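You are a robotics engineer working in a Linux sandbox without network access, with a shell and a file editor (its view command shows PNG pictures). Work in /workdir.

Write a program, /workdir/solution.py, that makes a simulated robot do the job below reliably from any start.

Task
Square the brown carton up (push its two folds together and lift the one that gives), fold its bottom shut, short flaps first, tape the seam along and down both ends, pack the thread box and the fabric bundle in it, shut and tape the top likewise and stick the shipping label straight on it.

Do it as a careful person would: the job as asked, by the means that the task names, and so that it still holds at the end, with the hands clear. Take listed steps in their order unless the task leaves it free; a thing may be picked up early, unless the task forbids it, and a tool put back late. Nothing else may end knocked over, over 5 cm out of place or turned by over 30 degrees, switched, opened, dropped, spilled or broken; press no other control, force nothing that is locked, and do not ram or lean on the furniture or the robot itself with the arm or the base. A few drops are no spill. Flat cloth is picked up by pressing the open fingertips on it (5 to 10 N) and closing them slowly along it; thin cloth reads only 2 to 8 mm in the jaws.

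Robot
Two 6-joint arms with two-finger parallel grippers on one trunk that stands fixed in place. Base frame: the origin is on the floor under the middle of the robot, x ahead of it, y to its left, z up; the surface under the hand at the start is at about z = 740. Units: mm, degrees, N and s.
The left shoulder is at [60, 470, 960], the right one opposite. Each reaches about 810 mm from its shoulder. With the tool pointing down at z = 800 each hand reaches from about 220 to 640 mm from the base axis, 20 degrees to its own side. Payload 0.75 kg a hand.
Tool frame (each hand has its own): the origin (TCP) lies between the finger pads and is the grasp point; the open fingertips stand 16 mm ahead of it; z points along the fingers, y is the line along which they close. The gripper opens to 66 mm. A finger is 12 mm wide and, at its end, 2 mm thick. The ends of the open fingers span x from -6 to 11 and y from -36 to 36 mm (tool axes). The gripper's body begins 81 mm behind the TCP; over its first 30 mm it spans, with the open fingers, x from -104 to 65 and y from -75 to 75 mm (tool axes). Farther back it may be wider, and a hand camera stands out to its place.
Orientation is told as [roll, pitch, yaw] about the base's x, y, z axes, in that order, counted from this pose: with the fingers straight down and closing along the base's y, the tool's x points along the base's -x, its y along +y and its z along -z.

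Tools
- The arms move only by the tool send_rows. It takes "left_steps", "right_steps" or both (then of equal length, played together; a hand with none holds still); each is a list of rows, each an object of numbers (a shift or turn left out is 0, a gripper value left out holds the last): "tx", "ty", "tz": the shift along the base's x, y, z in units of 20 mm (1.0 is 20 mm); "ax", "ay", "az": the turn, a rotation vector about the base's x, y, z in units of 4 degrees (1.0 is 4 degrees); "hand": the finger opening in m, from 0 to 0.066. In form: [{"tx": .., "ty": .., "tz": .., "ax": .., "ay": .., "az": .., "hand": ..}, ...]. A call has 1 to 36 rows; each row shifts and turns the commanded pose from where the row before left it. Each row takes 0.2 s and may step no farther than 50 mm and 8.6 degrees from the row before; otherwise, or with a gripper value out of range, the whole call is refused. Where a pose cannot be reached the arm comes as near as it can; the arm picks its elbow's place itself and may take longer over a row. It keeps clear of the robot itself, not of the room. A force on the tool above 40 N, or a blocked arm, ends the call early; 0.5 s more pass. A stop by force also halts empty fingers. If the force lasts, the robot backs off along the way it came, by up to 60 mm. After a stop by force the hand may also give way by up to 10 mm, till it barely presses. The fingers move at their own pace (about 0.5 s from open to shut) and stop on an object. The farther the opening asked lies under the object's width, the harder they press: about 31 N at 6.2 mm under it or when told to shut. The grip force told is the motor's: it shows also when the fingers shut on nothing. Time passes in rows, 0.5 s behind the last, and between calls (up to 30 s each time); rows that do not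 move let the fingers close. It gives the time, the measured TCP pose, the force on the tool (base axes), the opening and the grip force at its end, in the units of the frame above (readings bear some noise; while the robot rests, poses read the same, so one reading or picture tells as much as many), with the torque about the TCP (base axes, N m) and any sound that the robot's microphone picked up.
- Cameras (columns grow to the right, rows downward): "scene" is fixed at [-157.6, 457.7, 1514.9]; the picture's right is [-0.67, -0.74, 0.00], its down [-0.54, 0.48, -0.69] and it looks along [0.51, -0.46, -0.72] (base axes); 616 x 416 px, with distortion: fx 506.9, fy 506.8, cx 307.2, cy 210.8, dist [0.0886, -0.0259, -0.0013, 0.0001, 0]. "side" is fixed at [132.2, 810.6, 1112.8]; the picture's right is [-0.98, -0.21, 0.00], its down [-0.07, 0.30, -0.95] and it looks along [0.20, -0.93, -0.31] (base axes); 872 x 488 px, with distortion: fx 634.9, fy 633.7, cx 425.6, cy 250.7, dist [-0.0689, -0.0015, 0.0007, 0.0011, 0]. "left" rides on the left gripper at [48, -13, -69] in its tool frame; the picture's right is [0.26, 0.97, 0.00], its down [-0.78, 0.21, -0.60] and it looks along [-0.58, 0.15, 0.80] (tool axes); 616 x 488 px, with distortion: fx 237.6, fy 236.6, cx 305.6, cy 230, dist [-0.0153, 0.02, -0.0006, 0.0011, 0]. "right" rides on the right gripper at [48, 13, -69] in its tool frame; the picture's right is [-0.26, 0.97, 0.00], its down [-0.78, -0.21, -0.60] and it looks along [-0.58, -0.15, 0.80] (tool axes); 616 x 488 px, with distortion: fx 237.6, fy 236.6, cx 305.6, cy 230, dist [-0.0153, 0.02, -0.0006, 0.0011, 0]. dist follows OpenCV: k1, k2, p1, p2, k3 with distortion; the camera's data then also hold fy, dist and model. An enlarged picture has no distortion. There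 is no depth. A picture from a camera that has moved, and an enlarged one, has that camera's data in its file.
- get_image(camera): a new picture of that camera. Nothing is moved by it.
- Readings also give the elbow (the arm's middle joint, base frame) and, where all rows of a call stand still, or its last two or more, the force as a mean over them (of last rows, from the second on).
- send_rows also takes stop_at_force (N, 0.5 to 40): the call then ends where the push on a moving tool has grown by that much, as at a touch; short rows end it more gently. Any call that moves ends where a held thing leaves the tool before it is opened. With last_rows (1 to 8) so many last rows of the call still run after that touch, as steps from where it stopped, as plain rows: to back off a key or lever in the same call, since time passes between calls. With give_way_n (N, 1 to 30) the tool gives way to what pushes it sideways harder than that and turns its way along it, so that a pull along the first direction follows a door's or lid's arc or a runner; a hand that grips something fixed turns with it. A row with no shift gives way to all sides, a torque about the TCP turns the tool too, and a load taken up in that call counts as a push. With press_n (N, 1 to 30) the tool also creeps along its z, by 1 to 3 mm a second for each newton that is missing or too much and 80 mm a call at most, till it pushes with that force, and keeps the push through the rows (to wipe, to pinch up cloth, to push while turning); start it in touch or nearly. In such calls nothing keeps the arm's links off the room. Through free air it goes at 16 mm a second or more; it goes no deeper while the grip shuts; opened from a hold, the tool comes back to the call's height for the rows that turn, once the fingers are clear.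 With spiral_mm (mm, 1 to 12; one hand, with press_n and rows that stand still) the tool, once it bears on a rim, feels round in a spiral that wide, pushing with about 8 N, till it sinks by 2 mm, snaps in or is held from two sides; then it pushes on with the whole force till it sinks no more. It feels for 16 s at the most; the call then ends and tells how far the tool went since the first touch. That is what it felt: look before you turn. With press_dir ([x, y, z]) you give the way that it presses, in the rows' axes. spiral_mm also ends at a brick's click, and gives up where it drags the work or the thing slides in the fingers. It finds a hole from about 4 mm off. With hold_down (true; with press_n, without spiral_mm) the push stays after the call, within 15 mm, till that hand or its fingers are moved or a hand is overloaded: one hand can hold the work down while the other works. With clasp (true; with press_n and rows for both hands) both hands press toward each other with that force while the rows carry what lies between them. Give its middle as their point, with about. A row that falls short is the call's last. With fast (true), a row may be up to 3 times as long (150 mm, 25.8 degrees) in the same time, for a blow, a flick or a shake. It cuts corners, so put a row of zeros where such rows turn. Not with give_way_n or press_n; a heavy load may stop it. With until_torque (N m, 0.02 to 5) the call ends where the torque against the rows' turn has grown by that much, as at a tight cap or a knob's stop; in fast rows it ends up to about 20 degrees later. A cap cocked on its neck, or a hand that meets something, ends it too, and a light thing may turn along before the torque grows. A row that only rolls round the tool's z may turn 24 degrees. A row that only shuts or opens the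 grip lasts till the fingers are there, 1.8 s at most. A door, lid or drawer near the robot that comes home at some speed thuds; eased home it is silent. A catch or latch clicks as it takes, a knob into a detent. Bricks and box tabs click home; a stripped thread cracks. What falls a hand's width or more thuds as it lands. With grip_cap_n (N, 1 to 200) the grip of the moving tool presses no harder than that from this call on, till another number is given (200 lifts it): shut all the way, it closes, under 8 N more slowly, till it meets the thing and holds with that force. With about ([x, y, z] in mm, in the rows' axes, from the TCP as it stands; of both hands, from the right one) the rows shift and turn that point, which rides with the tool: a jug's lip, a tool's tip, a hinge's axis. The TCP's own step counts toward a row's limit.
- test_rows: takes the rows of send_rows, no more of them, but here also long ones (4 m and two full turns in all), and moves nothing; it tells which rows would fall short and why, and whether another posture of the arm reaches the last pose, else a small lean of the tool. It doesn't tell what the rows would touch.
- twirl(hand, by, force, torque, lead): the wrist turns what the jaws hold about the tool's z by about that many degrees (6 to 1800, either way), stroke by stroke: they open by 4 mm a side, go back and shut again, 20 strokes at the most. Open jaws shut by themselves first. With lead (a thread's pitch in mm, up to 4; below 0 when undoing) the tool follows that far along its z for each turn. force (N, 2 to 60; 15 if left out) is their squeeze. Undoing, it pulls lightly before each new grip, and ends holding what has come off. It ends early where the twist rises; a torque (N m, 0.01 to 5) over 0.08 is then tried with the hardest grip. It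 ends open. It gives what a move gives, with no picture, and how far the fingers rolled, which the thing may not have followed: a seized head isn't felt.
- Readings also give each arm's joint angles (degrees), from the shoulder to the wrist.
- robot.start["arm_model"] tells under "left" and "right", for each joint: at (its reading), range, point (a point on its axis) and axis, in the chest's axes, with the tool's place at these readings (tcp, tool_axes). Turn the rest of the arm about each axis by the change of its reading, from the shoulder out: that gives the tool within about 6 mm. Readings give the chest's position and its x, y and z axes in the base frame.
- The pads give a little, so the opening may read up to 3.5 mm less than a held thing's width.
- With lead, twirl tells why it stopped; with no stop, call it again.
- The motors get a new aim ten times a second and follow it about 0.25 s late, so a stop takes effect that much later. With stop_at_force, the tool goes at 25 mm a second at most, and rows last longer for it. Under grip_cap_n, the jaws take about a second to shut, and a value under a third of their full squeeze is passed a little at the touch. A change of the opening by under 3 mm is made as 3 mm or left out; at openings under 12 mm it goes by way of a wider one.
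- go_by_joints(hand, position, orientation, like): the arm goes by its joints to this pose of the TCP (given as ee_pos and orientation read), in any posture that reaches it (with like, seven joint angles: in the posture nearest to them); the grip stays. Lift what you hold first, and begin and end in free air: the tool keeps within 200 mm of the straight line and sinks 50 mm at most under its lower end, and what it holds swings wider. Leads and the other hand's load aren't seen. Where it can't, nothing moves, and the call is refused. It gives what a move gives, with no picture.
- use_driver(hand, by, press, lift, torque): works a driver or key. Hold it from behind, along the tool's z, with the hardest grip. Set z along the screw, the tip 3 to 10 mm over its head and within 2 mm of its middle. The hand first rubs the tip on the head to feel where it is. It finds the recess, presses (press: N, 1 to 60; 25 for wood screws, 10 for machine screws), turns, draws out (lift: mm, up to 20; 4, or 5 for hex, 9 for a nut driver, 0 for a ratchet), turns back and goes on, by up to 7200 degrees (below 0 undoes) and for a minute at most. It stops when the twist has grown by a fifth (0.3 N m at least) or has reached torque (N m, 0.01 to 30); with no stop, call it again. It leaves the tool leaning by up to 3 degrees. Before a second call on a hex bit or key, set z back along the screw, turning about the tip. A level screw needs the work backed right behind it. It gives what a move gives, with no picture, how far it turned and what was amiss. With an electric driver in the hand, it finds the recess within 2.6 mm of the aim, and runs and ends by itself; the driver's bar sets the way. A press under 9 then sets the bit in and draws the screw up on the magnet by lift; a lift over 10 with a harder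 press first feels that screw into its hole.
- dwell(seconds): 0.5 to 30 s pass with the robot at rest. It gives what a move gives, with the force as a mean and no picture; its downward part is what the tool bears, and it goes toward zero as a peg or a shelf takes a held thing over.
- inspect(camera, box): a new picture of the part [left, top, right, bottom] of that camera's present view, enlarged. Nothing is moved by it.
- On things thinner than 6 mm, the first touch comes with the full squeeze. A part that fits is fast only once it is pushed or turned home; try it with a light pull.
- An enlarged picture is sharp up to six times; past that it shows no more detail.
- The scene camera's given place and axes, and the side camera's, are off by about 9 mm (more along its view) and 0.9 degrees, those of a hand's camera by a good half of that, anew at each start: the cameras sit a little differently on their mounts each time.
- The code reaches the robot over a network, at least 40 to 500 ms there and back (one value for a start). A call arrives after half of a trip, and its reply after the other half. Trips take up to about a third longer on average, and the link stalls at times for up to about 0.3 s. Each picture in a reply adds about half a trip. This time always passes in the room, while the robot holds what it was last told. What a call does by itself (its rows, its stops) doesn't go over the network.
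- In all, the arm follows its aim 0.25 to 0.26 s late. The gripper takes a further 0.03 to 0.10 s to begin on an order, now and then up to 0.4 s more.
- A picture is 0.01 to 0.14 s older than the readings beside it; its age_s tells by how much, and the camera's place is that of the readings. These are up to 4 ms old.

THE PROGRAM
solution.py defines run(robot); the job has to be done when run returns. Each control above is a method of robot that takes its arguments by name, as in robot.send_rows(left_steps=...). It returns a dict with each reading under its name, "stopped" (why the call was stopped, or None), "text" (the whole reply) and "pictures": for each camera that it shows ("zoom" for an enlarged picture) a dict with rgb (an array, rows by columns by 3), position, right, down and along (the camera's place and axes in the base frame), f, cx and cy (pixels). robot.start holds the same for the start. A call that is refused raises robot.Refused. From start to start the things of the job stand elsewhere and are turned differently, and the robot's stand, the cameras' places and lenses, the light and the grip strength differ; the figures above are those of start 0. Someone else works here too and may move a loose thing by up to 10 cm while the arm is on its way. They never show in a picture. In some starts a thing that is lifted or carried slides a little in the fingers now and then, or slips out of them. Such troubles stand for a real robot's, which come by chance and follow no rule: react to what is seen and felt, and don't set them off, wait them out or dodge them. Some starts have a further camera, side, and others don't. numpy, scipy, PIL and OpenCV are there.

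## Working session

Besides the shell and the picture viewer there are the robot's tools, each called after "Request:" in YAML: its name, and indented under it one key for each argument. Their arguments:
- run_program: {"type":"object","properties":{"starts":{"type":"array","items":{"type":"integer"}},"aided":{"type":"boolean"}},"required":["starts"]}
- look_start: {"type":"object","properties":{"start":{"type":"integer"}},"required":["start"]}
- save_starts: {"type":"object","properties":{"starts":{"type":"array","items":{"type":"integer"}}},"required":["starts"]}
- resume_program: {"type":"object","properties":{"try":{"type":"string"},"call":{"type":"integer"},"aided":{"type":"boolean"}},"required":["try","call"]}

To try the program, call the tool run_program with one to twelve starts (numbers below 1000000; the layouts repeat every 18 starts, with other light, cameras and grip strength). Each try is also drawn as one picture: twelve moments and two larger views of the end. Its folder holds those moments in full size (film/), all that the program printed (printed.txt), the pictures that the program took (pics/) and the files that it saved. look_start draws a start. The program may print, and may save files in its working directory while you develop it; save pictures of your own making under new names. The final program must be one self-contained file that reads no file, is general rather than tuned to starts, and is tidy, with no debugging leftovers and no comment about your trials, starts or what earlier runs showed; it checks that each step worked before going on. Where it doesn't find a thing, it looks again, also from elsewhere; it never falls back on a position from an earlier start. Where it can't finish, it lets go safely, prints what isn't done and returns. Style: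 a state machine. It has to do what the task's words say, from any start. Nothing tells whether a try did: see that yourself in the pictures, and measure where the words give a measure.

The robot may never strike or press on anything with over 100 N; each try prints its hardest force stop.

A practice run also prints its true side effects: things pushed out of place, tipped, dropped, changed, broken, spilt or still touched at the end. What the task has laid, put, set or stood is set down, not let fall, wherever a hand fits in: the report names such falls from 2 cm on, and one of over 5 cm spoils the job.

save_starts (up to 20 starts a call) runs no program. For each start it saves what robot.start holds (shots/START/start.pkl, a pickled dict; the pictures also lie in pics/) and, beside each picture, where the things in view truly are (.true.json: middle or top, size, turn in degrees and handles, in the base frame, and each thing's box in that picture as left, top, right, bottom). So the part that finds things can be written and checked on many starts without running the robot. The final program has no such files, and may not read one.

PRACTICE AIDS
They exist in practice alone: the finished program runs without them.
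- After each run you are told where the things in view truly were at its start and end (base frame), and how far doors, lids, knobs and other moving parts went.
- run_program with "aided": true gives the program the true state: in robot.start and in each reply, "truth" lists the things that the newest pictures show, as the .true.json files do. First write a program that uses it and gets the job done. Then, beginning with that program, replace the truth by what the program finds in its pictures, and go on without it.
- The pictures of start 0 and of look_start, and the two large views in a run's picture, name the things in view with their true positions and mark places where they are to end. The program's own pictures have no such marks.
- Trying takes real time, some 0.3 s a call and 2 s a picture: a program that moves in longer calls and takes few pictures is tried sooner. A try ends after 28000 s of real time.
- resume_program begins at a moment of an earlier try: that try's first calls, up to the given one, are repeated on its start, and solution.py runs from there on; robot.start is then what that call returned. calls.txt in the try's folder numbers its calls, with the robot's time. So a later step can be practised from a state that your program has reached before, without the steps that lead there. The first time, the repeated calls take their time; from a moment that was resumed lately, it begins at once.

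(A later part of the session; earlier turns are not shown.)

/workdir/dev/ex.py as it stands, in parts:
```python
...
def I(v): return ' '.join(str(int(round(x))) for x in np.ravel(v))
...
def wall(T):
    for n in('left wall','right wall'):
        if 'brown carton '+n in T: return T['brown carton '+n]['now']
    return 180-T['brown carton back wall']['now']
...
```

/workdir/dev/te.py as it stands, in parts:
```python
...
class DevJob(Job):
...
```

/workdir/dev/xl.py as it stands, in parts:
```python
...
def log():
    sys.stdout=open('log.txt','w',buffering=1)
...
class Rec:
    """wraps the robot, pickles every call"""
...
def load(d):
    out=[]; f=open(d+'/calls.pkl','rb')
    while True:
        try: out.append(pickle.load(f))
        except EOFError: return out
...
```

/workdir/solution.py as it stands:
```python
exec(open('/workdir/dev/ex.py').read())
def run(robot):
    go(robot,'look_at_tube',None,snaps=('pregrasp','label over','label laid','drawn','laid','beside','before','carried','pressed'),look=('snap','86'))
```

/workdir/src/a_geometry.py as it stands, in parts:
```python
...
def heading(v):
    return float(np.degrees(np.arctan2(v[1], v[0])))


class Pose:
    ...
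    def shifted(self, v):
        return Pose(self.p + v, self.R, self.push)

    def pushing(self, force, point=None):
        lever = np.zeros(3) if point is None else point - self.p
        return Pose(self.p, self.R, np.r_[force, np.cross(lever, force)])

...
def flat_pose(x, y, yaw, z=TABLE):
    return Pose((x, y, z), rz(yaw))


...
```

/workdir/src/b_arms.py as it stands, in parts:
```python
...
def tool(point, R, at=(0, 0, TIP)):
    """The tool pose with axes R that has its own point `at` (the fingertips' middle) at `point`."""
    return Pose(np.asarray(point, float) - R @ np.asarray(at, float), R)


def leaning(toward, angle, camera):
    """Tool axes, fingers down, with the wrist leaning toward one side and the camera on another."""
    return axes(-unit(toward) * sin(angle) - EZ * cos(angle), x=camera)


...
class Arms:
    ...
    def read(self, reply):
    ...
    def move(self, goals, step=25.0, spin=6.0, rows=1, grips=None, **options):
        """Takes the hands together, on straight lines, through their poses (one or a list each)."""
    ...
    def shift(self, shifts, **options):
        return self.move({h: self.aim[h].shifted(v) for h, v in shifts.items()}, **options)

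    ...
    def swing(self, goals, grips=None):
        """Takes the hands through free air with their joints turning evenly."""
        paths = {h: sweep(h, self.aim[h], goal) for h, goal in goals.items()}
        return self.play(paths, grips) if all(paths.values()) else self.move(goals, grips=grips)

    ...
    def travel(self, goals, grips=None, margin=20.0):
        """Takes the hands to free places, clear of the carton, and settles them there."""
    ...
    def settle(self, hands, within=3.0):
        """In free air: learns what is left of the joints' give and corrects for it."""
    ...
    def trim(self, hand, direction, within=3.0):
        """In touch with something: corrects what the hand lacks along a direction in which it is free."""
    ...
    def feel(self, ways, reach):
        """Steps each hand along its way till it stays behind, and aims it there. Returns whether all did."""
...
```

```bash
cd /workdir; for s in 5 29 16; do echo "--- $s"; grep -v "^pressed\|^dragged\|^down\|^70\|== look\|T tube" runs/076_start$s/log.txt | cut -c1-150 | head -24; done
```

```text
--- 5
== place_flat # 13 t 11
== snap_open # 28 t 29
in#40 | l tip 433 138 745 lead 0 -3 0 F -1 1 12 g56 | r tip 434 -249 744 lead -2 0 1 F -9 -7 8 g56
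snap#41 | l tip 424 124 747 lead 8 12 -2 F 2 -1 -2 g56 | r tip 423 -227 760 lead 9 -20 -3 F -2 -2 -8 g56
   T  428 7 yaw 2 wall 2
35#44 | l tip 428 133 746 lead 4 3 -1 F 5 -5 -4 g56 | r tip 428 -215 830 lead 5 -6 1 F -1 0 -9 g56
== snap_open # 54 t 71
  !! 59 ['stopped in row 1 (left hand): the force on the tool passed its limit at 40 N (the readings']
TROUBLE did not feel the table#59 | l tip 424 129 745 lead 0 0 0 F 1 0 5 g57 | r tip 439 -266 743 lead 0 0 0 F -2 -3 7 g55
== snap_open # 73 t 97
in#85 | l tip 424 129 744 lead 0 -1 0 F 1 -1 12 g56 | r tip 440 -242 744 lead -3 0 1 F -14 -12 6 g56
snap#86 | l tip 425 131 745 lead -1 -3 0 F -6 23 0 g56 | r tip 436 -239 755 lead 0 -3 2 F 2 -22 -7 g56
   T  427 17 yaw 3 wall 2
35#89 | l tip 426 133 744 lead -2 -5 0 F -7 12 15 g56 | r tip 441 -225 830 lead -5 10 1 F -1 -19 -5 g56
== snap_open # 100 t 137
in#112 | l tip 425 138 745 lead -2 0 0 F -6 4 14 g57 | r tip 447 -233 744 lead -4 0 2 F -12 -15 5 g56
snap#113 | l tip 427 139 745 lead -4 -1 0 F 3 16 3 g56 | r tip 442 -230 755 lead 0 -2 3 F 6 -23 -8 g56
   T  428 24 yaw 3 wall 2
35#116 | l tip 428 141 745 lead -5 -2 0 F 4 4 14 g56 | r tip 447 -218 830 lead -6 11 2 F -1 -19 -5 g56
GIVE UP
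END snap_open t 176
--- 29
== place_flat # 15 t 13
== place_flat # 30 t 34
== snap_open # 45 t 51
in#60 | l tip 377 141 739 lead 0 -1 0 F -2 2 12 g56 | r tip 373 -223 744 lead -2 0 2 F -8 -16 6 g56
snap#61 | l tip 378 141 739 lead -1 0 -1 F 4 14 2 g56 | r tip 371 -223 756 lead 0 0 2 F 1 -22 -6 g56
   T  375 35 yaw -1 wall 2
35#64 | l tip 382 147 740 lead -5 -6 -1 F -2 17 3 g56 | r tip 377 -208 828 lead -6 11 4 F 0 -24 -4 g56
== place_flat # 74 t 90
== snap_open # 89 t 107
in#104 | l tip 371 144 739 lead 1 -2 0 F 0 1 12 g56 | r tip 382 -222 744 lead -4 0 0 F -11 -17 11 g56
snap#105 | l tip 372 144 739 lead 0 -1 -1 F 1 21 3 g56 | r tip 377 -220 754 lead 1 -1 2 F 2 -24 -9 g56
   T  370 37 yaw 2 wall 2
35#108 | l tip 373 148 739 lead -1 -5 0 F 1 10 18 g56 | r tip 384 -207 827 lead -6 13 4 F 0 -23 -3 g56
== place_flat # 118 t 146
== snap_open # 134 t 164
in#148 | l tip 372 142 739 lead 0 -2 0 F 0 2 10 g56 | r tip 382 -225 744 lead -3 0 2 F -9 -14 4 g56
snap#149 | l tip 374 140 741 lead -2 0 -2 F 0 18 3 g56 | r tip 377 -222 756 lead 2 -3 1 F 2 -22 -7 g56
   T  373 35 yaw 2 wall 2
35#152 | l tip 375 145 740 lead -3 -5 -1 F 0 10 18 g56 | r tip 380 -208 830 lead -3 10 2 F 1 -20 -5 g56
GIVE UP
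END place_flat t 202
--- 16
== place_flat # 14 t 12
== snap_open # 29 t 30
in#42 | l tip 419 139 737 lead 0 -1 0 F 0 0 9 g56 | r tip 429 -232 745 lead -3 0 2 F -11 -14 8 g56
snap#43 | l tip 419 139 738 lead 0 0 -1 F 1 16 3 g56 | r tip 425 -230 757 lead 1 -1 1 F 4 -19 -7 g56
   T  418 28 yaw 2 wall 2
35#46 | l tip 421 143 738 lead -2 -5 -1 F -4 15 1 g56 | r tip 430 -215 833 lead -5 10 0 F 0 -18 -3 g56
== place_flat # 56 t 68
== snap_open # 71 t 86
in#84 | l tip 420 143 737 lead 2 -2 0 F -4 5 18 g55 | r tip 433 -228 745 lead -4 0 0 F -9 -13 5 g56
snap#85 | l tip 422 143 738 lead 0 -2 -1 F -1 21 5 g56 | r tip 428 -227 757 lead 0 -1 0 F 5 -22 -7 g56
   T  421 32 yaw 2 wall 2
35#88 | l tip 422 146 738 lead -1 -5 0 F -5 13 18 g56 | r tip 434 -213 832 lead -6 12 -1 F -1 -20 -3 g56
== place_flat # 98 t 124
== snap_open # 113 t 142
in#126 | l tip 420 142 738 lead 1 -1 0 F -1 1 12 g56 | r tip 432 -230 745 lead -4 0 2 F -9 -14 6 g56
snap#127 | l tip 421 142 738 lead 0 -2 0 F 2 17 1 g56 | r tip 428 -229 758 lead 0 -1 0 F 6 -24 -5 g55
   T  420 30 yaw 3 wall 2
35#130 | l tip 421 146 738 lead -1 -5 0 F 3 7 15 g56 | r tip 433 -215 834 lead -6 12 -1 F -1 -19 -2 g56
== snap_open # 139 t 180
in#151 | l tip 414 154 737 lead -1 -2 0 F 2 1 13 g56 | r tip 437 -217 746 lead -4 0 2 F -9 -11 2 g56
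snap#152 | l tip 414 155 737 lead 0 -3 0 F -3 22 1 g56 | r tip 432 -215 759 lead 1 -2 1 F 4 -23 -6 g55
   T  417 44 yaw 4 wall 2
35#155 | l tip 416 157 737 lead -2 -5 0 F -11 18 14 g56 | r tip 438 -201 835 lead -6 11 -1 F -1 -20 -2 g56
== place_flat # 164 t 216
```

```bash
cd /workdir && for s in 9 32; do echo "--- $s"; grep -v "^pressed\|^dragged\|^down\|^70\|== look" runs/076_start$s/log.txt | cut -c1-150 | head -42; done
```

```text
--- 9
   T tube 390 3 yaw -21 wall 2
== place_flat # 13 t 11
   T tube 376 25 yaw 0 wall 2
== snap_open # 29 t 30
in#40 | l tip 377 145 744 lead -1 1 0 F -5 5 12 g56 | r tip 378 -232 748 lead -2 0 2 F -9 -14 6 g56
snap#41 | l tip 377 146 744 lead -1 0 0 F 5 12 -1 g56 | r tip 373 -229 761 lead 2 -3 0 F -2 -20 -6 g56
   T  374 31 yaw -1 wall 6
35#44 | l tip 377 146 744 lead -1 0 0 F 6 -2 -2 g56 | r tip 375 -202 836 lead 0 -3 -1 F -1 -6 -6 g56
   T tube 374 28 yaw 0 wall 23
== square_up # 54 t 69
under#57 | l tip 374 155 744 lead 0 0 -6 F -4 8 23 g57 | r tip 376 -195 801 lead 1 -2 -3 F -3 -2 2 g66
  !! 58 ['stopped in row 3 (left hand): the force on the tool passed its limit at 40 N (the readings']
TROUBLE the walls do not rise#58 | l tip 376 151 744 lead 0 0 0 F 1 -1 2 g56 | r tip 375 -184 804 lead 0 0 0 F 6 4 1 g66
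   T tube 376 31 yaw 0 wall 23
== square_up # 71 t 92
under#74 | l tip 376 156 744 lead 0 2 -6 F -10 13 22 g57 | r tip 378 -194 800 lead 0 0 -1 F 2 2 4 g66
  !! 75 ['stopped in row 3 (left hand): the force on the tool passed its limit at 40 N (the readings']
TROUBLE the walls do not rise#75 | l tip 378 153 744 lead 0 0 0 F 1 -2 1 g56 | r tip 378 -182 803 lead 0 0 0 F 5 4 1 g66
   T tube 377 33 yaw -1 wall 23
== square_up # 88 t 116
under#90 | l tip 379 159 745 lead 0 1 -6 F -1 2 13 g56 | r tip 376 -191 798 lead -1 -1 -1 F 2 0 5 g66
86#91 | l tip 383 49 750 lead -5 -6 0 F 3 10 4 g56 | r tip 377 -162 892 lead -2 -2 -8 F -10 -13 21 g66
   T  382 -70 yaw -3 wall 85
left gone#95 | l tip 380 125 898 lead -1 1 -1 F 0 -1 -7 g56 | r tip 378 -161 892 lead -2 -3 -8 F -8 -11 22 g66
135#97 | l tip 381 125 900 lead -2 1 -3 F 2 -2 -6 g56 | r tip 379 -57 851 lead -1 -2 -9 F -10 -14 19 g66
   T tube 380 -67 yaw -2 wall 83
== square_up # 105 t 154
under#107 | l tip 255 71 1074 lead 0 1 -2 F 2 -5 -2 g66 | r tip 379 -177 892 lead -1 -3 -4 F 0 1 11 g66
135#110 | l tip 255 71 1076 lead 1 1 -4 F 1 -5 0 g66 | r tip 384 -57 852 lead -2 -3 -10 F -9 -15 20 g66
   T tube 380 -66 yaw -1 wall 83
GIVE UP
END square_up t 180
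--- 32
   T tube 379 52 yaw 15 wall 2
== place_flat # 17 t 13
   T tube 429 16 yaw 1 wall 2
== snap_open # 30 t 28
  !! 34 ['stopped in row 3 (right hand): the force on the tool passed its limit at 40 N (the reading']
TROUBLE did not feel the folds#49 | l tip 425 141 757 lead 2 -2 -4 F -1 1 0 g56 | r tip 443 -200 761 lead -8 -3 2 F -10 -5 3 g56
   T tube 429 16 yaw 1 wall 2
== snap_open # 64 t 64
in#77 | l tip 425 137 739 lead 2 -1 0 F -3 3 16 g56 | r tip 436 -238 741 lead -3 0 1 F -13 -14 9 g56
snap#78 | l tip 425 137 739 lead 2 -1 0 F -3 21 3 g56 | r tip 432 -236 752 lead 2 -1 1 F 5 -22 -7 g56
   T  429 21 yaw 1 wall 2
35#81 | l tip 427 140 739 lead 0 -3 0 F 2 7 15 g56 | r tip 440 -225 827 lead -7 15 0 F 0 -24 -3 g56
   T tube 431 22 yaw 1 wall 2
== snap_open # 91 t 99
in#103 | l tip 432 150 739 lead -3 -6 0 F 0 4 12 g56 | r tip 436 -228 740 lead -1 0 2 F -10 -13 4 g56
snap#104 | l tip 433 148 739 lead -4 -5 0 F 6 18 1 g56 | r tip 435 -226 754 lead 1 -1 0 F 0 -27 -8 g56
   T  430 31 yaw 1 wall 2
35#107 | l tip 432 150 740 lead -3 -7 -1 F 4 9 13 g56 | r tip 443 -216 830 lead -8 16 -1 F -1 -24 -2 g56
   T tube 431 30 yaw 1 wall 2
== snap_open # 116 t 132
in#130 | l tip 431 151 739 lead -2 0 0 F 2 -1 13 g56 | r tip 437 -224 742 lead -2 0 1 F -11 -13 5 g56
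snap#131 | l tip 431 152 740 lead -2 -1 0 F -8 24 2 g56 | r tip 436 -221 756 lead -1 -3 -1 F 8 -21 -6 g56
   T  431 37 yaw 0 wall 7
35#134 | l tip 432 153 740 lead -3 -3 -1 F 9 2 3 g56 | r tip 432 -191 832 lead 3 -5 -3 F -1 -6 -6 g56
   T tube 432 35 yaw 0 wall 23
== square_up # 144 t 172
under#147 | l tip 433 162 739 lead -1 -1 -1 F -3 3 11 g56 | r tip 434 -191 799 lead 0 1 -2 F 1 0 5 g66
86#148 | l tip 430 50 740 lead 1 -4 10 F 2 5 0 g56 | r tip 438 -167 886 lead -4 5 -2 F -9 -18 15 g66
   T  429 -65 yaw 1 wall 77
left gone#152 | l tip 432 129 896 lead 0 -1 1 F 0 0 -7 g56 | r tip 429 -161 870 lead 4 -1 14 F 0 -1 2 g66
135#154 | l tip 433 130 899 lead -2 -1 -2 F 0 -1 -5 g56 | r tip 426 -58 830 lead 7 0 12 F -10 -11 1 g66
   T tube 436 136 yaw -2 wall 30
== square_up # 163 t 209
  !! 165 ['stopped in row 2 (left hand): the force on the tool passed its limit at 40 N (the readings']
under#166 | l tip 455 255 773 lead -14 7 -35 F -10 4 30 g55 | r tip 434 -79 826 lead -3 -3 -13 F 2 2 5 g66
86#167 | l tip 438 148 763 lead -1 5 -12 F -1 -1 5 g56 | r tip 426 -52 873 lead 5 -1 11 F -11 -11 1 g66
   T  432 91 yaw 1 wall 16
left gone#171 | l tip 445 237 907 lead -5 0 -9 F -1 0 -6 g56 | r tip 426 -51 873 lead 5 -2 11 F -7 -8 0 g66
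135#173 | l tip 446 237 910 lead -6 -1 -12 F 1 -1 -5 g56 | r tip 431 54 838 lead 4 -3 4 F -16 -20 -2 g66
   T tube 432 92 yaw 2 wall 15
== square_up # 182 t 247
under#185 | l tip 430 219 740 lead -2 0 -2 F -8 5 8 g56 | r tip 443 -140 780 lead -1 0 -3 F 3 1 5 g66
```

```bash
cd /workdir && python3 - <<'EOF'
import json,glob
seen=set()
for f in glob.glob('shots/0/pics/*.true.json'):
    for t in json.load(open(f))['things']:
        if 'carton' in t['name'] and t['name'] not in seen:
            seen.add(t['name']); print({k:v for k,v in t.items() if k not in('box','shut_open','moves')})
EOF
ls runs/019* runs/020* runs/073* runs/074*| head -60; cat runs/073*/log.txt runs/074*/log.txt | cut -c1-200
```

```text
{'name': 'brown carton', 'centre': [345.0, 10.0, 742.0], 'size': [210.0, 101.0, 4.0], 'yaw': -90.0, 'tilt': 0, 'foot_top_z': [740.0, 743.0]}
{'name': 'brown carton inside', 'top': [300.0, 10.0, 818.0], 'size': [198.0, 138.0], 'yaw': -90.0}
{'name': 'brown carton back wall', 'centre': [345.0, -140.0, 751.0], 'axis': [-1.0, 0.0, 0.0], 'pivot': [345.0, -245.0, 749.0], 'now': 178.0}
{'name': 'brown carton back bottom flap', 'centre': [256.0, -140.0, 751.0], 'handles': [[226.0, -174.0, 751.0]], 'axis': [0.0, -1.0, 0.0], 'pivot': [294.0, -140.0, 751.0], 'now': 0.0}
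{'name': 'brown carton back top flap', 'centre': [434.0, -140.0, 751.0], 'handles': [[464.0, -140.0, 751.0]], 'axis': [0.0, 1.0, 0.0], 'pivot': [396.0, -140.0, 751.0], 'now': 0.0}
{'name': 'brown carton left top flap', 'centre': [430.0, 40.0, 748.0], 'handles': [[460.0, 40.0, 748.0]], 'axis': [0.0, 1.0, -0.03], 'pivot': [392.0, 40.0, 748.0], 'now': 0.0}
{'name': 'brown carton front bottom flap', 'centre': [256.0, 10.0, 742.0], 'handles': [[226.0, 44.0, 742.0]], 'axis': [0.0, 1.0, 0.0], 'pivot': [294.0, 10.0, 742.0], 'now': 0.0}
{'name': 'brown carton left wall', 'centre': [345.0, 40.0, 748.0], 'axis': [-1.0, 0.0, 0.0], 'pivot': [345.0, -35.0, 749.0], 'now': 2.0}
{'name': 'brown carton front top flap', 'centre': [434.0, 10.0, 742.0], 'handles': [[464.0, 10.0, 742.0]], 'axis': [0.0, -1.0, 0.0], 'pivot': [396.0, 10.0, 742.0], 'now': 0.0}
{'name': 'brown carton left bottom flap', 'centre': [260.0, 40.0, 748.0], 'handles': [[230.0, 16.0, 749.0]], 'axis': [0.0, -1.0, 0.03], 'pivot': [298.0, 40.0, 748.0], 'now': 0.0}
runs/019_start0:
calls.pkl
calls.txt
film
film.png
log.txt
pics
printed.txt
solution.py

runs/020_start0:
calls.pkl
calls.txt
film
film.png
log.txt
pics
printed.txt
solution.py

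runs/020_start18:
calls.pkl
calls.txt
film
film.png
log.txt
pics
printed.txt
solution.py

runs/073_start43:
calls.pkl
calls.txt
film
film.png
log.txt
pics
printed.txt
solution.py

runs/074_start43:
calls.pkl
calls.txt
film
film.png
log.txt
pics
printed.txt
solution.py
aim restored 0.8
-- base ['30', '34']
in#4 | l tip 432 132 743 lead -1 1 -2 F 7 0 -3 g56 | r tip 439 -243 741 lead -3 1 0 F -2 -10 7 g56
 10:2.0(F-6,z751) 14:2.0(F0,z757) 18:2.0(F-1,z758) 22:2.0(F0,z760) 26:2.0(F-2,z762) 30:2.0(F0,z763)
   rest 2.0 -> 2.0 430 42 0
-- L14 ['31', '34']
in#24 | l tip 432 157 740 lead -2 -2 0 F -14 22 10 g56 | r tip 432 -220 740 lead -2 -1 0 F -5 -12 7 g56
 10:2.0(F-10,z751) 14:2.0(F-17,z752) 18:2.0(F-24,z752) 22:2.0(F-21,z753) 26:2.0(F-25,z753) 30:2.0(F-29,z754)
   rest 2.0 -> 2.0 431 44 0
-- L25 ['27', '33']
in#43 | l tip 437 160 740 lead -6 -4 0 F -10 19 12 g56 | r tip 430 -215 741 lead 1 -4 -1 F -4 -9 7 g56
 10:2.0(F-10,z750) 14:2.0(F-13,z752) 18:2.0(F-19,z754) 22:2.0(F4,z763) 26:2.0(F0,z764) 30:2.0(F-1,z766)
   rest 2.0 -> 2.0 430 87 -1
-- gauge8.7 ['29', '20']
in#63 | l tip 429 200 740 lead 3 0 1 F -10 16 7 g56 | r tip 412 -173 746 lead -1 1 0 F 2 -10 -4 g26
 10:2.0(F-12,z754) 14:2.0(F-18,z755) 18:2.0(F-20,z756) 22:2.0(F-23,z757) 26:2.0(F-32,z757) 30:2.0(F-33,z757)
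   rest 2.0 -> 2.0 429 90 0
-- gauge10.5 ['28', '19']
in#83 | l tip 429 201 740 lead 0 2 0 F -8 14 7 g56 | r tip 417 -171 748 lead -2 1 -1 F -2 -9 -3 g26
 10:2.0(F-8,z755) 14:2.0(F-15,z756) 18:5.7(F-14,z757)
   rest 2.0 -> 2.0 427 87 1
-- L-x15 ['28', '30']
in#97 | l tip 425 199 742 lead 0 0 0 F -4 11 6 g56 | r tip 431 -171 741 lead 1 -5 0 F -6 -10 3 g56
 10:2.0(F-14,z751) 14:2.0(F-14,z752) 18:2.0(F-19,z753) 22:2.1(F-21,z753) 26:2.1(F-27,z754) 30:2.1(F-34,z754)
   rest 2.0 -> 2.0 428 93 1
aim restored 0.8
-- L18 ['30', '34']
down#3 | l tip 429 142 740 lead 1 -2 -3 F -15 12 17 g55 | r tip 435 -253 740 lead 1 1 -4 F -6 -3 17 g55
in#4 | l tip 429 143 740 lead 1 -3 0 F -5 10 21 g56 | r tip 438 -234 741 lead -2 4 0 F -6 -15 8 g56
  !! 7 ['stopped in row 3 (left hand): the force on the tool passed its limit at 40 N (the readings']
 9:2.0(F-2,z753,lz739.8) 13:2.0(F-2,z753,lz739.9)
   at 437 19 -2
-- L24 ['29', '34']
down#16 | l tip 442 139 740 lead -1 -2 -2 F -15 12 16 g55 | r tip 427 -256 740 lead 0 2 -4 F -2 -3 16 g55
in#17 | l tip 442 140 740 lead -1 -2 0 F -10 14 19 g56 | r tip 431 -236 741 lead -2 4 -1 F -10 -18 10 g56
 9:2.0(F-5,z753,lz739.8) 13:2.0(F-9,z753,lz739.8) 17:2.0(F-18,z753,lz739.9) 22:2.0(F-26,z754,lz740.0) 28:2.0(F-31,z754,lz740.6)
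   at 442 19 -4
-- L-18 ['27', '33']
down#34 | l tip 450 137 742 lead 0 0 -4 F -2 5 15 g55 | r tip 423 -256 741 lead 0 3 -4 F -6 -4 18 g55
in#35 | l tip 450 138 742 lead 0 0 0 F 0 6 16 g56 | r tip 425 -233 741 lead 0 1 0 F -11 -15 9 g56
 9:2.0(F-9,z753,lz741.6) 13:2.0(F-11,z754,lz741.3) 17:2.0(F-17,z755,lz741.4) 22:7.0(F-19,z755,lz741.4)
   at 449 22 -6
-- L-24 ['26', '33']
down#51 | l tip 462 141 742 lead 0 -2 -5 F -9 7 17 g55 | r tip 420 -251 740 lead 0 2 -4 F -7 -6 16 g56
in#52 | l tip 461 142 742 lead 1 -2 0 F -4 8 17 g56 | r tip 423 -227 741 lead 0 -1 0 F -9 -12 6 g56
 9:2.0(F-11,z752,lz742.3) 13:2.0(F-15,z753,lz742.2) 17:2.0(F-19,z753,lz742.4) 22:2.0(F-23,z754,lz742.4) 28:2.0(F-29,z754,lz742.6)
   at 454 25 -9
-- L-18 g7 ['24', '8']
down#71 | l tip 477 143 741 lead -5 -1 -4 F -8 5 5 g56 | r tip 401 -240 746 lead 0 1 -6 F -11 -3 29 g20
  !! 72 ['stopped in row 4 (right hand): the force on the tool passed its limit at 40 N (the reading']
in#72 | l tip 477 143 742 lead 0 0 0 F -3 3 3 g56 | r tip 401 -239 746 lead 0 0 0 F 1 4 8 g20
 9:2.0(F-2,z770,lz741.8) 13:2.0(F-1,z774,lz742.0) 17:2.0(F2,z778,lz742.1) 22:2.0(F0,z781,lz742.7) 28:2.0(F2,z786,lz743.1)
   at 447 -10 -8
-- L-18 g9 ['22', '5']
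down#90 | l tip 463 107 742 lead 0 1 -4 F -1 1 14 g55 | r tip 396 -273 746 lead 3 -2 -6 F -15 -4 24 g20
  !! 91 ['stopped in row 4 (right hand): the force on the tool passed its limit at 40 N (the reading']
in#91 | l tip 463 107 742 lead 0 0 0 F -3 3 3 g56 | r tip 397 -273 746 lead 0 0 0 F -5 1 9 g20
 9:2.0(F-1,z769,lz742.3) 13:2.0(F-1,z771,lz742.8) 17:2.0(F1,z774,lz742.5) 22:2.0(F0,z777,lz745.2) 28:2.0(F-2,z780,lz748.5)
   at 443 -39 -8
-- L-18 g11 ['19', '7']
down#111 | l tip 460 79 741 lead -1 0 -4 F 0 1 12 g55 | r tip 398 -301 746 lead -2 -4 -4 F -15 -9 21 g20
in#112 | l tip 459 80 742 lead 0 -1 0 F 3 1 11 g56 | r tip 399 -280 746 lead -1 -2 -1 F -9 -12 8 g19
 9:2.0(F-14,z758,lz741.4) 13:2.0(F-17,z758,lz741.2) 17:2.0(F-21,z760,lz741.3) 22:2.0(F-26,z760,lz741.1) 28:6.9(F-30,z760,lz741.2)
   at 448 -39 -11
```

```bash
cd /workdir && cat runs/019_start0/solution.py | head -50; cut -c1-170 runs/019_start0/log.txt | head -60
```

```text
exec(open('/workdir/dev/ex.py').read())
def run(robot):
    log(); robot=Rec(robot); A=Arms(robot)
    def lean(h,t,x): return axes((0,-SIDE[h]*sin(t),-cos(t)),x=x)
    T=truth(A)
    for tl,tr,vee in [(15,15,1),(-5,15,1),(15,-8,0),(15,5,0),(-5,-8,0)]:
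        c=T['brown carton']['centre']; X=c[0]; yL=c[1]+107; yR=c[1]-257; print('VARIANT',tl,tr,vee)
        RL=lean('left',tl,-EY); LOW=(2.5,-33,TIP)
        R=tool((X,yR-12,800),lean('right',tr,-EX),LOW) if vee else tool((X,yR-18,800),lean('right',tr,EY))
        g={'left':tool((X,yL+18,800),RL),'right':R}
        A.swing({h:p.shifted((0,0,50)) for h,p in g.items()},grips={'left':56,'right':66 if vee else 56})
        g={h:p.shifted((0,0,-45)) for h,p in g.items()}; A.move(g,step=14); A.settle(g)
        A.shift({h:(0,0,-17+g[h].p[2]-A.at[h].p[2]) for h in HANDS},step=5); show(A,'down')
        A.shift({'left':(0,-22,5),'right':(0,14,5)},step=5); show(A,'in')
        A.shift({'right':(0,0,0)},rows=6,press_n=13,press_dir=[0,1,0],hold_down=True); show(A,'push')
        A.shift({'right':(0,0,32)},rows=8,press_n=13,press_dir=[0,1,0],hold_down=True); show(A,'lift')
        y0=A.at['right'].p[1]
        for f in(16,19,22,25,28):
            ok=A.shift({'right':(0,0,0)},rows=6,press_n=f,press_dir=[0,1,0],hold_down=True); show(A,f'f{f}')
            T=truth(A)
            if wall(T)>4 or not ok or A.at['right'].p[1]>y0+40: break
        A.shift({'right':(0,-30,-10)},step=8); A.aim=dict(A.at); A.shift({'right':(0,-25,20),'left':(0,20,25)}); A.shift({'right':(0,0,60),'left':(0,0,60)})
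        T=truth(A,'after')
   T  C[345.0, 10.0, 742.0] yaw-90.0 tilt0 bwK=178 bbfK=0 btfK=0 ltf=0 fbf=0 lw=2 ftf=0 lbf=0
VARIANT 15 15 1
down#5 | l tip 344 135 740 lead 0 0 -10 F 0 1 11 g56 | r tip 346 -229 749 lead 1 1 -11 F -2 -4 14 g66  
in#6 | l tip 344 118 740 lead 0 -6 -5 F -7 11 8 g56 | r tip 345 -220 749 lead 2 6 -5 F -7 -7 2 g66  
push#7 | l tip 345 120 740 lead -1 -7 -5 F -7 12 6 g56 | r tip 346 -216 749 lead 1 1 -5 F -11 -19 11 g66  
lift#8 | l tip 346 122 739 lead -3 -10 -5 F -4 15 11 g56 | r tip 339 -211 760 lead 7 -3 16 F -3 -19 -7 g66  
f16#9 | l tip 349 125 739 lead -5 -12 -4 F -3 17 13 g56 | r tip 342 -208 762 lead 4 -6 13 F -5 -27 -4 g66  
   T  C[347.0, 12.0, 746.0] yaw-91.0 tilt2 bwK=178 lw=2 btfK=0 bbfK=0 lbf=0 ltf=0 fbf=0 ftf=0
f19#11 | l tip 349 125 739 lead -5 -13 -4 F -3 18 13 g56 | r tip 343 -208 763 lead 3 -7 13 F -7 -30 -3 g66  
   T  C[347.0, 12.0, 746.0] yaw-91.0 tilt3 bwK=178 lw=2 btfK=0 bbfK=0 lbf=0 ltf=0 fbf=0 ftf=0
f22#13 | l tip 349 126 739 lead -6 -13 -4 F -4 19 14 g56 | r tip 344 -207 764 lead 2 -7 12 F -6 -31 -1 g66  
   T  C[347.0, 13.0, 747.0] yaw-91.0 tilt3 bwK=178 lw=2 btfK=0 bbfK=0 lbf=0 ltf=0 fbf=0 ftf=0
f25#15 | l tip 350 127 739 lead -6 -14 -5 F -2 21 16 g56 | r tip 346 -207 765 lead 1 -8 11 F -8 -35 -1 g66  
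   T  C[348.0, 13.0, 747.0] yaw-91.0 tilt3 bwK=178 lw=2 btfK=0 bbfK=0 lbf=0 ltf=0 fbf=0 ftf=0
f28#17 | l tip 350 127 740 lead 0 0 0 F -2 2 3 g56 | r tip 346 -207 765 lead 0 0 0 F -1 1 0 g66 stopped in row 5 (right hand): the force on the tool passed its limit at 4
   T  C[349.0, 14.0, 747.0] yaw-91.0 tilt3 bwK=178 lw=2 btfK=0 bbfK=0 lbf=0 ltf=0 fbf=0 ftf=0
   T after C[349.0, 14.0, 742.0] yaw-91.0 tilt0 lw=2 lbf=0 bwK=178 ltf=0 bbfK=0 btfK=0 fbf=-0 ftf=0
VARIANT -5 15 1
down#26 | l tip 348 140 739 lead -3 2 -8 F -2 3 10 g56 | r tip 350 -223 749 lead -3 -1 -10 F -1 -4 15 g66  
in#27 | l tip 348 121 740 lead -2 -1 -4 F -7 11 4 g56 | r tip 349 -217 749 lead -2 6 -5 F -8 -12 10 g66  
push#28 | l tip 349 123 740 lead -4 -4 -4 F -5 12 5 g56 | r tip 349 -213 749 lead -2 3 -5 F -12 -20 13 g66  
lift#29 | l tip 352 127 740 lead -6 -7 -4 F -4 15 7 g56 | r tip 343 -208 759 lead 4 -3 18 F -2 -17 -10 g66  
f16#30 | l tip 354 131 740 lead -9 -11 -3 F -3 17 12 g56 | r tip 346 -204 762 lead 1 -7 14 F -6 -26 -4 g66  
   T  C[351.0, 16.0, 746.0] yaw-92.0 tilt2 bwK=178 lw=2 btfK=0 lbf=0 ltf=0 bbfK=0 fbf=0 ftf=0
f19#32 | l tip 355 132 740 lead -10 -12 -3 F -2 17 12 g56 | r tip 348 -203 764 lead -1 -8 13 F -7 -29 -1 g66  
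   T  C[352.0, 18.0, 746.0] yaw-92.0 tilt3 bwK=178 lw=2 btfK=0 lbf=0 ltf=0 bbfK=0 fbf=0 ftf=0
f22#34 | l tip 356 134 740 lead -10 -14 -3 F -2 19 13 g56 | r tip 350 -201 765 lead -2 -10 11 F -8 -33 0 g66  
   T  C[353.0, 19.0, 747.0] yaw-92.0 tilt3 bwK=178 lw=2 btfK=0 lbf=0 ltf=0 bbfK=0 fbf=0 ftf=0
f25#36 | l tip 356 135 740 lead -11 -15 -3 F -2 20 14 g56 | r tip 351 -200 766 lead -4 -11 10 F -8 -34 1 g66  
   T  C[353.0, 20.0, 747.0] yaw-92.0 tilt3 bwK=178 lw=2 btfK=0 lbf=0 ltf=0 bbfK=0 fbf=0 ftf=0
f28#38 | l tip 357 137 740 lead -12 -16 -3 F -2 22 16 g56 | r tip 352 -198 767 lead -5 -13 9 F -10 -38 4 g66  
   T  C[354.0, 22.0, 747.0] yaw-92.0 tilt3 bwK=178 lw=2 btfK=0 lbf=0 ltf=0 bbfK=0 fbf=0 ftf=0
   T after C[351.0, 18.0, 742.0] yaw-92.0 tilt0 lw=2 bwK=178 lbf=0 ltf=0 btfK=0 fbf=0 bbfK=0 ftf=0
VARIANT 15 -8 0
down#47 | l tip 351 142 740 lead 10 18 -5 F -1 2 9 g56 | r tip 351 -257 741 lead -4 -7 -16 F 2 2 15 g56  
in#48 | l tip 351 128 740 lead 9 11 0 F -9 12 7 g56 | r tip 351 -253 741 lead -4 3 -11 F -8 -14 10 g56  
push#49 | l tip 351 128 740 lead 9 11 0 F -8 13 6 g56 | r tip 351 -253 742 lead -4 2 -12 F -11 -23 15 g56  
lift#50 | l tip 352 129 739 lead 8 9 0 F -5 14 10 g56 | r tip 346 -251 753 lead 0 -1 9 F 0 -18 -8 g56  
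f16#51 | l tip 354 132 740 lead 6 7 0 F -5 16 12 g56 | r tip 350 -248 758 lead -4 -3 4 F -2 -27 -2 g56  
   T  C[351.0, 19.0, 746.0] yaw-92.0 tilt2 lw=2 bwK=178 lbf=0 ltf=0 btfK=0 fbf=0 ftf=0 bbfK=0
f19#53 | l tip 354 132 739 lead 6 7 0 F -6 18 14 g56 | r tip 351 -247 759 lead -5 -4 3 F -5 -31 0 g56  
   T  C[351.0, 20.0, 746.0] yaw-92.0 tilt3 lw=2 bwK=178 lbf=0 ltf=0 btfK=0 fbf=0 ftf=0 bbfK=0
f22#55 | l tip 355 133 740 lead 5 6 0 F -6 18 15 g56 | r tip 352 -246 760 lead -6 -5 2 F -4 -32 0 g56  
   T  C[352.0, 20.0, 747.0] yaw-91.0 tilt3 lw=2 bwK=178 lbf=0 ltf=0 btfK=0 fbf=0 ftf=0 bbfK=0
f25#57 | l tip 355 134 740 lead 5 5 0 F -4 20 15 g56 | r tip 353 -245 762 lead -7 -6 0 F -4 -34 2 g56  
   T  C[353.0, 21.0, 747.0] yaw-91.0 tilt3 lw=2 bwK=178 lbf=0 ltf=0 btfK=0 fbf=0 ftf=0 bbfK=0
f28#59 | l tip 355 134 740 lead 0 0 0 F -3 3 3 g56 | r tip 354 -244 763 lead 0 0 0 F 2 1 1 g56 stopped in row 2 (right hand): the force on the tool passed its limit at 40
   T  C[353.0, 21.0, 742.0] yaw-91.0 tilt0 lw=2 bwK=178 lbf=0 ltf=0 btfK=0 fbf=0 ftf=0 bbfK=0
   T after C[353.0, 21.0, 742.0] yaw-91.0 tilt0 lw=2 lbf=0 ltf=0 fbf=0 ftf=0 bwK=178 btfK=0 bbfK=0
VARIANT 15 5 0
down#68 | l tip 352 145 740 lead -3 3 -8 F 2 0 9 g56 | r tip 353 -255 740 lead -4 -1 -13 F 1 -1 12 g56  
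in#69 | l tip 352 129 740 lead -2 -4 -3 F -8 11 5 g56 | r tip 352 -249 741 lead -3 7 -8 F -7 -12 5 g56  
push#70 | l tip 352 130 740 lead -2 -5 -3 F -6 12 7 g56 | r tip 353 -248 740 lead -4 5 -8 F -11 -20 12 g56  
lift#71 | l tip 354 132 740 lead -4 -7 -3 F -4 14 11 g56 | r tip 347 -245 754 lead 1 2 11 F -1 -18 -9 g56  
f16#72 | l tip 354 133 740 lead -4 -8 -3 F -4 15 11 g56 | r tip 349 -243 756 lead -1 0 8 F -4 -27 -2 g56  
   T  C[353.0, 20.0, 742.0] yaw-92.0 tilt0 lw=7 bwK=173 lbf=0 ltf=0 rbf=-0 btfK=0 fbf=0 ftf=0 bbfK=0
   T after C[350.0, 17.0, 742.0] yaw-92.0 tilt0 lw=2 lbf=0 ltf=0 bwK=178 fbf=0 ftf=0 btfK=0 bbfK=0
VARIANT -5 -8 0
down#83 | l tip 348 144 742 lead 2 4 -1 F -6 8 4 g56 | r tip 349 -259 741 lead -3 -3 -16 F -5 -3 13 g56  
in#84 | l tip 352 127 744 lead -1 -1 2 F -7 14 3 g56 | r tip 349 -254 741 lead -3 6 -11 F -9 -14 6 g56  
```

```bash
cd /workdir && cat runs/020_start0/solution.py | head -50; cut -c1-200 runs/020_start0/log.txt | head -30;  cut -c1-200 runs/020_start18/log.txt | head -30; cat dev/hand.py | head -20
```

```text
exec(open('/workdir/dev/ex.py').read())
def run(robot):
    log(); robot=Rec(robot); A=Arms(robot)
    def lean(h,t,x): return axes((0,-SIDE[h]*sin(t),-cos(t)),x=x)
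    T=truth(A)
    V=[[(10,5),(10,-5),(0,5),(20,5),(10,15)],[(5,10),(15,10),(5,0),(15,0),(0,15)]][startno()//18]
    for tl,tr in V:
        c=T['brown carton']['centre']; X=c[0]; yL=c[1]+107; yR=c[1]-257; print('VARIANT',tl,tr)
        g={'left':tool((X,yL+18,800),lean('left',tl,-EY)),'right':tool((X,yR-18,800),lean('right',tr,EY))}
        A.swing({h:p.shifted((0,0,50)) for h,p in g.items()},grips={'left':56,'right':56})
        g={h:p.shifted((0,0,-45)) for h,p in g.items()}; A.move(g,step=14); A.settle(g)
        A.shift({h:(0,0,-17+g[h].p[2]-A.at[h].p[2]) for h in HANDS},step=5)
        A.shift({'left':(0,-26,4),'right':(0,12,5)},step=5); show(A,'in')
        A.shift({'right':(0,0,0)},rows=6,press_n=14,press_dir=[0,1,0],hold_down=True)
        for i,(f,dz) in enumerate([(14,30),(17,0),(17,15),(17,15),(17,15),(17,15),(21,0)]):
            ok=A.shift({'right':(0,0,dz)},rows=7,press_n=f,press_dir=[0,1,0],hold_down=True)
            T={t['name']:t for t in robot.get_image(camera='side')['truth']}
            print('  f',f,'L',I(A.tip('left')),'R',I(A.tip('right')),'tilt',T['brown carton']['tilt'],'wall',wall(T))
            if wall(T)>4 or not ok: break
        A.move({'right':A.aim['right'].shifted((0,0,752-A.tip('right')[2]-20))},press_n=5,press_dir=[0,1,0],step=6)
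        A.shift({'right':(0,-16,0)},step=8); A.shift({'left':(0,20,25)}); A.shift({'right':(0,0,80),'left':(0,0,60)})
        A.robot.send_rows(left_steps=[{}],right_steps=[{}]); A.aim={h:A.at[h].shifted((0,0,8)) for h in HANDS}
        T=truth(A,'after')
   T  C[345.0, 10.0, 742.0] yaw-90.0 tilt0 bwK=178 bbfK=0 btfK=0 ltf=0 fbf=0 lw=2 ftf=0 lbf=0
VARIANT 10 5
in#6 | l tip 345 117 739 lead -1 -8 -5 F -7 14 6 g56 | r tip 343 -262 741 lead 2 8 -6 F -7 -12 8 g56  
  f 14 L 348 120 739 R 335 -258 752 tilt 1 wall 2.0
  f 17 L 349 121 739 R 337 -256 754 tilt 0 wall 6.4
   T after C[340.0, 6.0, 742.0] yaw-91.0 tilt0 lw=2 bwK=178 lbf=0 ltf=0 btfK=0 bbfK=0 fbf=0 ftf=0
VARIANT 10 -5
in#22 | l tip 342 114 739 lead -8 -5 -9 F -8 15 6 g56 | r tip 339 -266 741 lead -6 4 -5 F -7 -13 8 g56  
  f 14 L 344 116 739 R 332 -263 753 tilt 2 wall 2.0
  f 17 L 346 120 739 R 335 -259 756 tilt 2 wall 2.0
  f 17 L 347 120 739 R 335 -257 766 tilt 0 wall 10.6
   T after C[330.0, 7.0, 742.0] yaw-90.0 tilt0 lw=2 bwK=178 ltf=0 lbf=0 btfK=0 bbfK=0 ftf=0 fbf=0
VARIANT 0 5
in#40 | l tip 330 114 739 lead -7 -3 -9 F -8 16 6 g56 | r tip 329 -265 741 lead -5 3 -5 F -8 -15 11 g56  
  f 14 L 332 117 739 R 321 -261 752 tilt 2 wall 2.0
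  f 17 L 334 120 739 R 323 -258 755 tilt 2 wall 2.0
  f 17 L 335 121 739 R 322 -256 763 tilt 3 wall 2.0
  f 17 L 335 122 739 R 324 -255 778 tilt 6 wall 2.1
  f 17 L 335 122 739 R 325 -252 794 tilt 8 wall 2.1
  f 17 L 335 122 739 R 327 -249 810 tilt 11 wall 2.0
  f 21 L 335 122 739 R 328 -248 812 tilt 11 wall 2.0
   T after C[330.0, 2.0, 742.0] yaw-91.0 tilt0 lw=2 bwK=178 lbf=0 ltf=-0 bbfK=0 btfK=0 fbf=0 ftf=0
VARIANT 20 5
in#66 | l tip 330 108 740 lead -5 -2 -11 F -8 16 10 g56 | r tip 329 -270 740 lead -6 3 -4 F -8 -14 8 g56  
  f 14 L 330 108 740 R 323 -269 753 tilt 2 wall 2.0
  f 17 L 330 108 740 R 324 -268 755 tilt 0 wall 6.9
   T after C[329.0, -5.0, 742.0] yaw-92.0 tilt0 lw=2 bwK=178 lbf=-0 ltf=-0 btfK=0 bbfK=-0 fbf=0 ftf=0
VARIANT 10 15
in#83 | l tip 327 100 739 lead -5 -2 -8 F -8 11 4 g56 | r tip 326 -278 741 lead -9 3 -7 F -8 -16 16 g56  
  f 14 L 332 104 739 R 314 -272 753 tilt 2 wall 2.0
   T  C[345.0, 10.0, 742.0] yaw-90.0 tilt0 bwK=178 rw=2 bbfK=0 rbf=-0 btfK=0 rtf=-0 fbf=0 lw=2 ftf=0 lbf=0
VARIANT 5 10
in#6 | l tip 344 116 739 lead 0 -8 -4 F -7 14 6 g56 | r tip 344 -262 741 lead -1 8 -7 F -8 -15 10 g56  
  f 14 L 345 118 739 R 336 -260 752 tilt 2 wall 2.0
  f 17 L 346 119 739 R 338 -258 754 tilt 2 wall 2.0
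  f 17 L 346 120 739 R 337 -257 764 tilt 3 wall 2.0
  f 17 L 346 120 739 R 339 -255 779 tilt 6 wall 2.0
  f 17 L 346 120 739 R 340 -253 794 tilt 8 wall 2.0
  f 17 L 346 120 739 R 341 -250 810 tilt 11 wall 2.0
  f 21 L 347 120 739 R 343 -250 812 tilt 11 wall 2.0
   T after C[345.0, 2.0, 742.0] yaw-92.0 tilt0 rw=2 lw=2 bwK=178 lbf=0 rtf=-0 rbf=-0 ltf=0 btfK=0 bbfK=0 fbf=0
VARIANT 15 10
in#32 | l tip 347 109 740 lead -6 -1 -11 F -8 14 9 g56 | r tip 345 -270 741 lead -8 4 -5 F -8 -16 13 g56  
  f 14 L 348 111 740 R 337 -265 752 tilt 2 wall 2.0
  f 17 L 350 113 740 R 339 -263 755 tilt 2 wall 2.0
  f 17 L 350 113 740 R 338 -262 763 tilt 3 wall 2.1
  f 17 L 350 113 740 R 339 -261 778 tilt 6 wall 2.1
  f 17 L 350 114 740 R 340 -259 793 tilt 8 wall 2.1
  f 17 L 351 114 740 R 342 -256 810 tilt 11 wall 2.1
  f 21 L 351 114 740 R 344 -255 812 tilt 11 wall 2.1
   T after C[337.0, -3.0, 742.0] yaw-91.0 tilt0 rw=2 lw=2 bwK=178 rtf=-0 rbf=-0 lbf=0 ltf=0 btfK=0 bbfK=0 fbf=0
VARIANT 5 0
in#58 | l tip 339 107 739 lead -10 -6 -10 F -8 20 9 g56 | r tip 332 -273 740 lead -6 1 -2 F -9 -9 6 g56  
  f 14 L 339 107 739 R 328 -272 754 tilt 2 wall 2.0
  f 17 L 340 107 739 R 329 -271 756 tilt 2 wall 2.0
  f 17 L 340 108 739 R 328 -270 766 tilt 4 wall 2.0
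  f 17 L 340 108 739 R 329 -268 781 tilt 6 wall 2.0
  f 17 L 340 108 739 R 331 -266 797 tilt 9 wall 2.0
  f 17 L 340 108 739 R 333 -263 812 tilt 11 wall 2.0
  f 21 L 340 108 739 R 335 -262 815 tilt 12 wall 2.0
"""rough hand model + offline clearance checks (dev)"""
def hand_boxes(h,w=66):
    s=-SIDE[h]
    P=[block((-28,-75,-106),(25,75,-84)), block((-25,-28,-200),(25,28,-105)), block((-104,-22,-128),(-62,22,-81)), block((-65,-8,-135),(-20,8,-110)),
       block((44,s*13-9,-84),(65,s*13+9,-64)), block((20,-6,-110),(56,6,-80))]
    for k in(1,-1):
        P.append(np.array([(x,k*(w/2+y),z) for x,y,z in[(-4,0,16),(4,0,16),(-4,2,16),(4,2,16),(-14,0,-45),(18,0,-45),(-14,28,-45),(18,28,-45)]]))
        P.append(block((-14,min(k*w/2,k*(w/2+28)),-86),(18,max(k*w/2,k*(w/2+28)),-45)))
    return P
def hand_points(h,w=66,fingers=True):
    out=[]
    for P in hand_boxes(h,w)[:None if fingers else 6]:
        for i in range(8):
            for j in range(i+1,8):
                n=max(2,int(np.linalg.norm(P[i]-P[j])/12)); out.append(np.linspace(P[i],P[j],n))
    return np.vstack(out)
def box_dist(pts,F,lo,hi):
    q=F.inv()(pts); d=np.maximum(np.array(lo)-q,q-np.array(hi)); return (np.linalg.norm(np.maximum(d,0),axis=1)+np.minimum(d.max(1),0)).min()
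def panels(H,a=0,b=0,near=0,far=0):
    """H: long hinge level frame"""
```

```bash
cd /workdir
cat > solution.py <<'EOF'
exec(open('/workdir/dev/ex.py').read())
def run(robot):
    log(); robot=Rec(robot); job=DevJob(robot); A=job.arms; E=job.eyes
    def W(c=('right','scene','left')):
        T={}
        for k in c:
            T.update(E.T((k,)))
            try: return wall(T),T
            except Exception: pass
    def place():
        T=W(('scene','left'))[1]
        if 'brown carton' in T: t=T['brown carton']; return flat_pose(*t['centre'][:2],t['yaw']+90)
        a,b=[vec(*T['brown carton front %s flap'%e]['centre']) for e in('bottom','top')]; return flat_pose(*((a+b)/2)[:2],heading(b-a))
    V=[(-1,17,3,0,0),(-1,17,18,2,0),(-1,17,18,4,0),(-1,17,35,0.5,0),(-1,17,35,2,0),(-1,12,18,3,0),(-1,22,18,3,0),(-1,12,35,1,0),(-1,22,35,1,0),(-1,17,18,3,56),(-1,17,35,1,56),(1,19,35,1,0)]
    for i,(ls,ll,rl,hover,op) in enumerate(V):
        L=place(); y=L.R[:,1]
        l=L@tool((0,LEFT_FOLD+4,12*sin(ll)),leaning(EY,ll,-ls*EY),(8 if ls>0 else -4,0,TIP))
        r=L@tool((0,RIGHT_FOLD-12,12*sin(rl)),leaning(-EY,rl,EY if rl<5 else -EY),(8 if rl<5 else -4,0,TIP))
        A.obstacle=(L,vec(127,260,12)); g={'left':l.shifted(20*EZ),'right':r.shifted(20*EZ)}
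        if i: A.swing(g,grips=dict.fromkeys(HANDS,op)); A.settle(HANDS)
        else: A.travel(g,grips=dict.fromkeys(HANDS,op))
        A.shift(dict.fromkeys(HANDS,-19*EZ),step=8); ok=A.feel(dict.fromkeys(HANDS,-EZ),30); z0=A.tip('right')[2]; zl=A.tip('left')[2]
        l,r=A.aim['left'],A.aim['right'].shifted(hover*EZ)
        A.move({'left':l.pushing(-5*EZ),'right':r.shifted(6*EZ+2*y)},step=8); A.move({'right':r.shifted(4*y)},step=4); A.trim('right',EZ,0.8); z1=A.tip('right')[2]
        A.shift({'right':9*y},step=5); ok=A.feel({'right':y},25); r=A.aim['right']
        out=f'L{ls*ll} R{rl}+{hover} g{op}: zl {zl:.1f} z0 {z0:.1f} {z1-z0:.1f} {A.tip("right")[2]-z0:.1f} {ok}|'
        A.move({'right':r.pushing(6*y)})
        for f in(10,13,16,20,24) if ok else ():
            ok=A.move({'left':l.pushing(-0.7*f*y-5*EZ),'right':r.shifted(11*EZ).pushing(f*y)},rows=3)
            w,T=W(); out+=f' {f}:{w:.1f}({I(A.force["right"][1])})'
            if w>3.5 or not ok: break
        print(out,'left dy %.1f dz %.1f'%((A.at['left'].p-l.p)@y,A.tip('left')[2]-zl))
        A.move({'left':[l.pushing(-3*EZ),l.shifted(3*y+10*EZ),l.shifted(10*y+50*EZ)],'right':[r.shifted(3*EZ),r.shifted(-14*y+3*EZ),r.shifted(-25*y+50*EZ)]},rows=2)
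EOF
```

```text
(no output)
```

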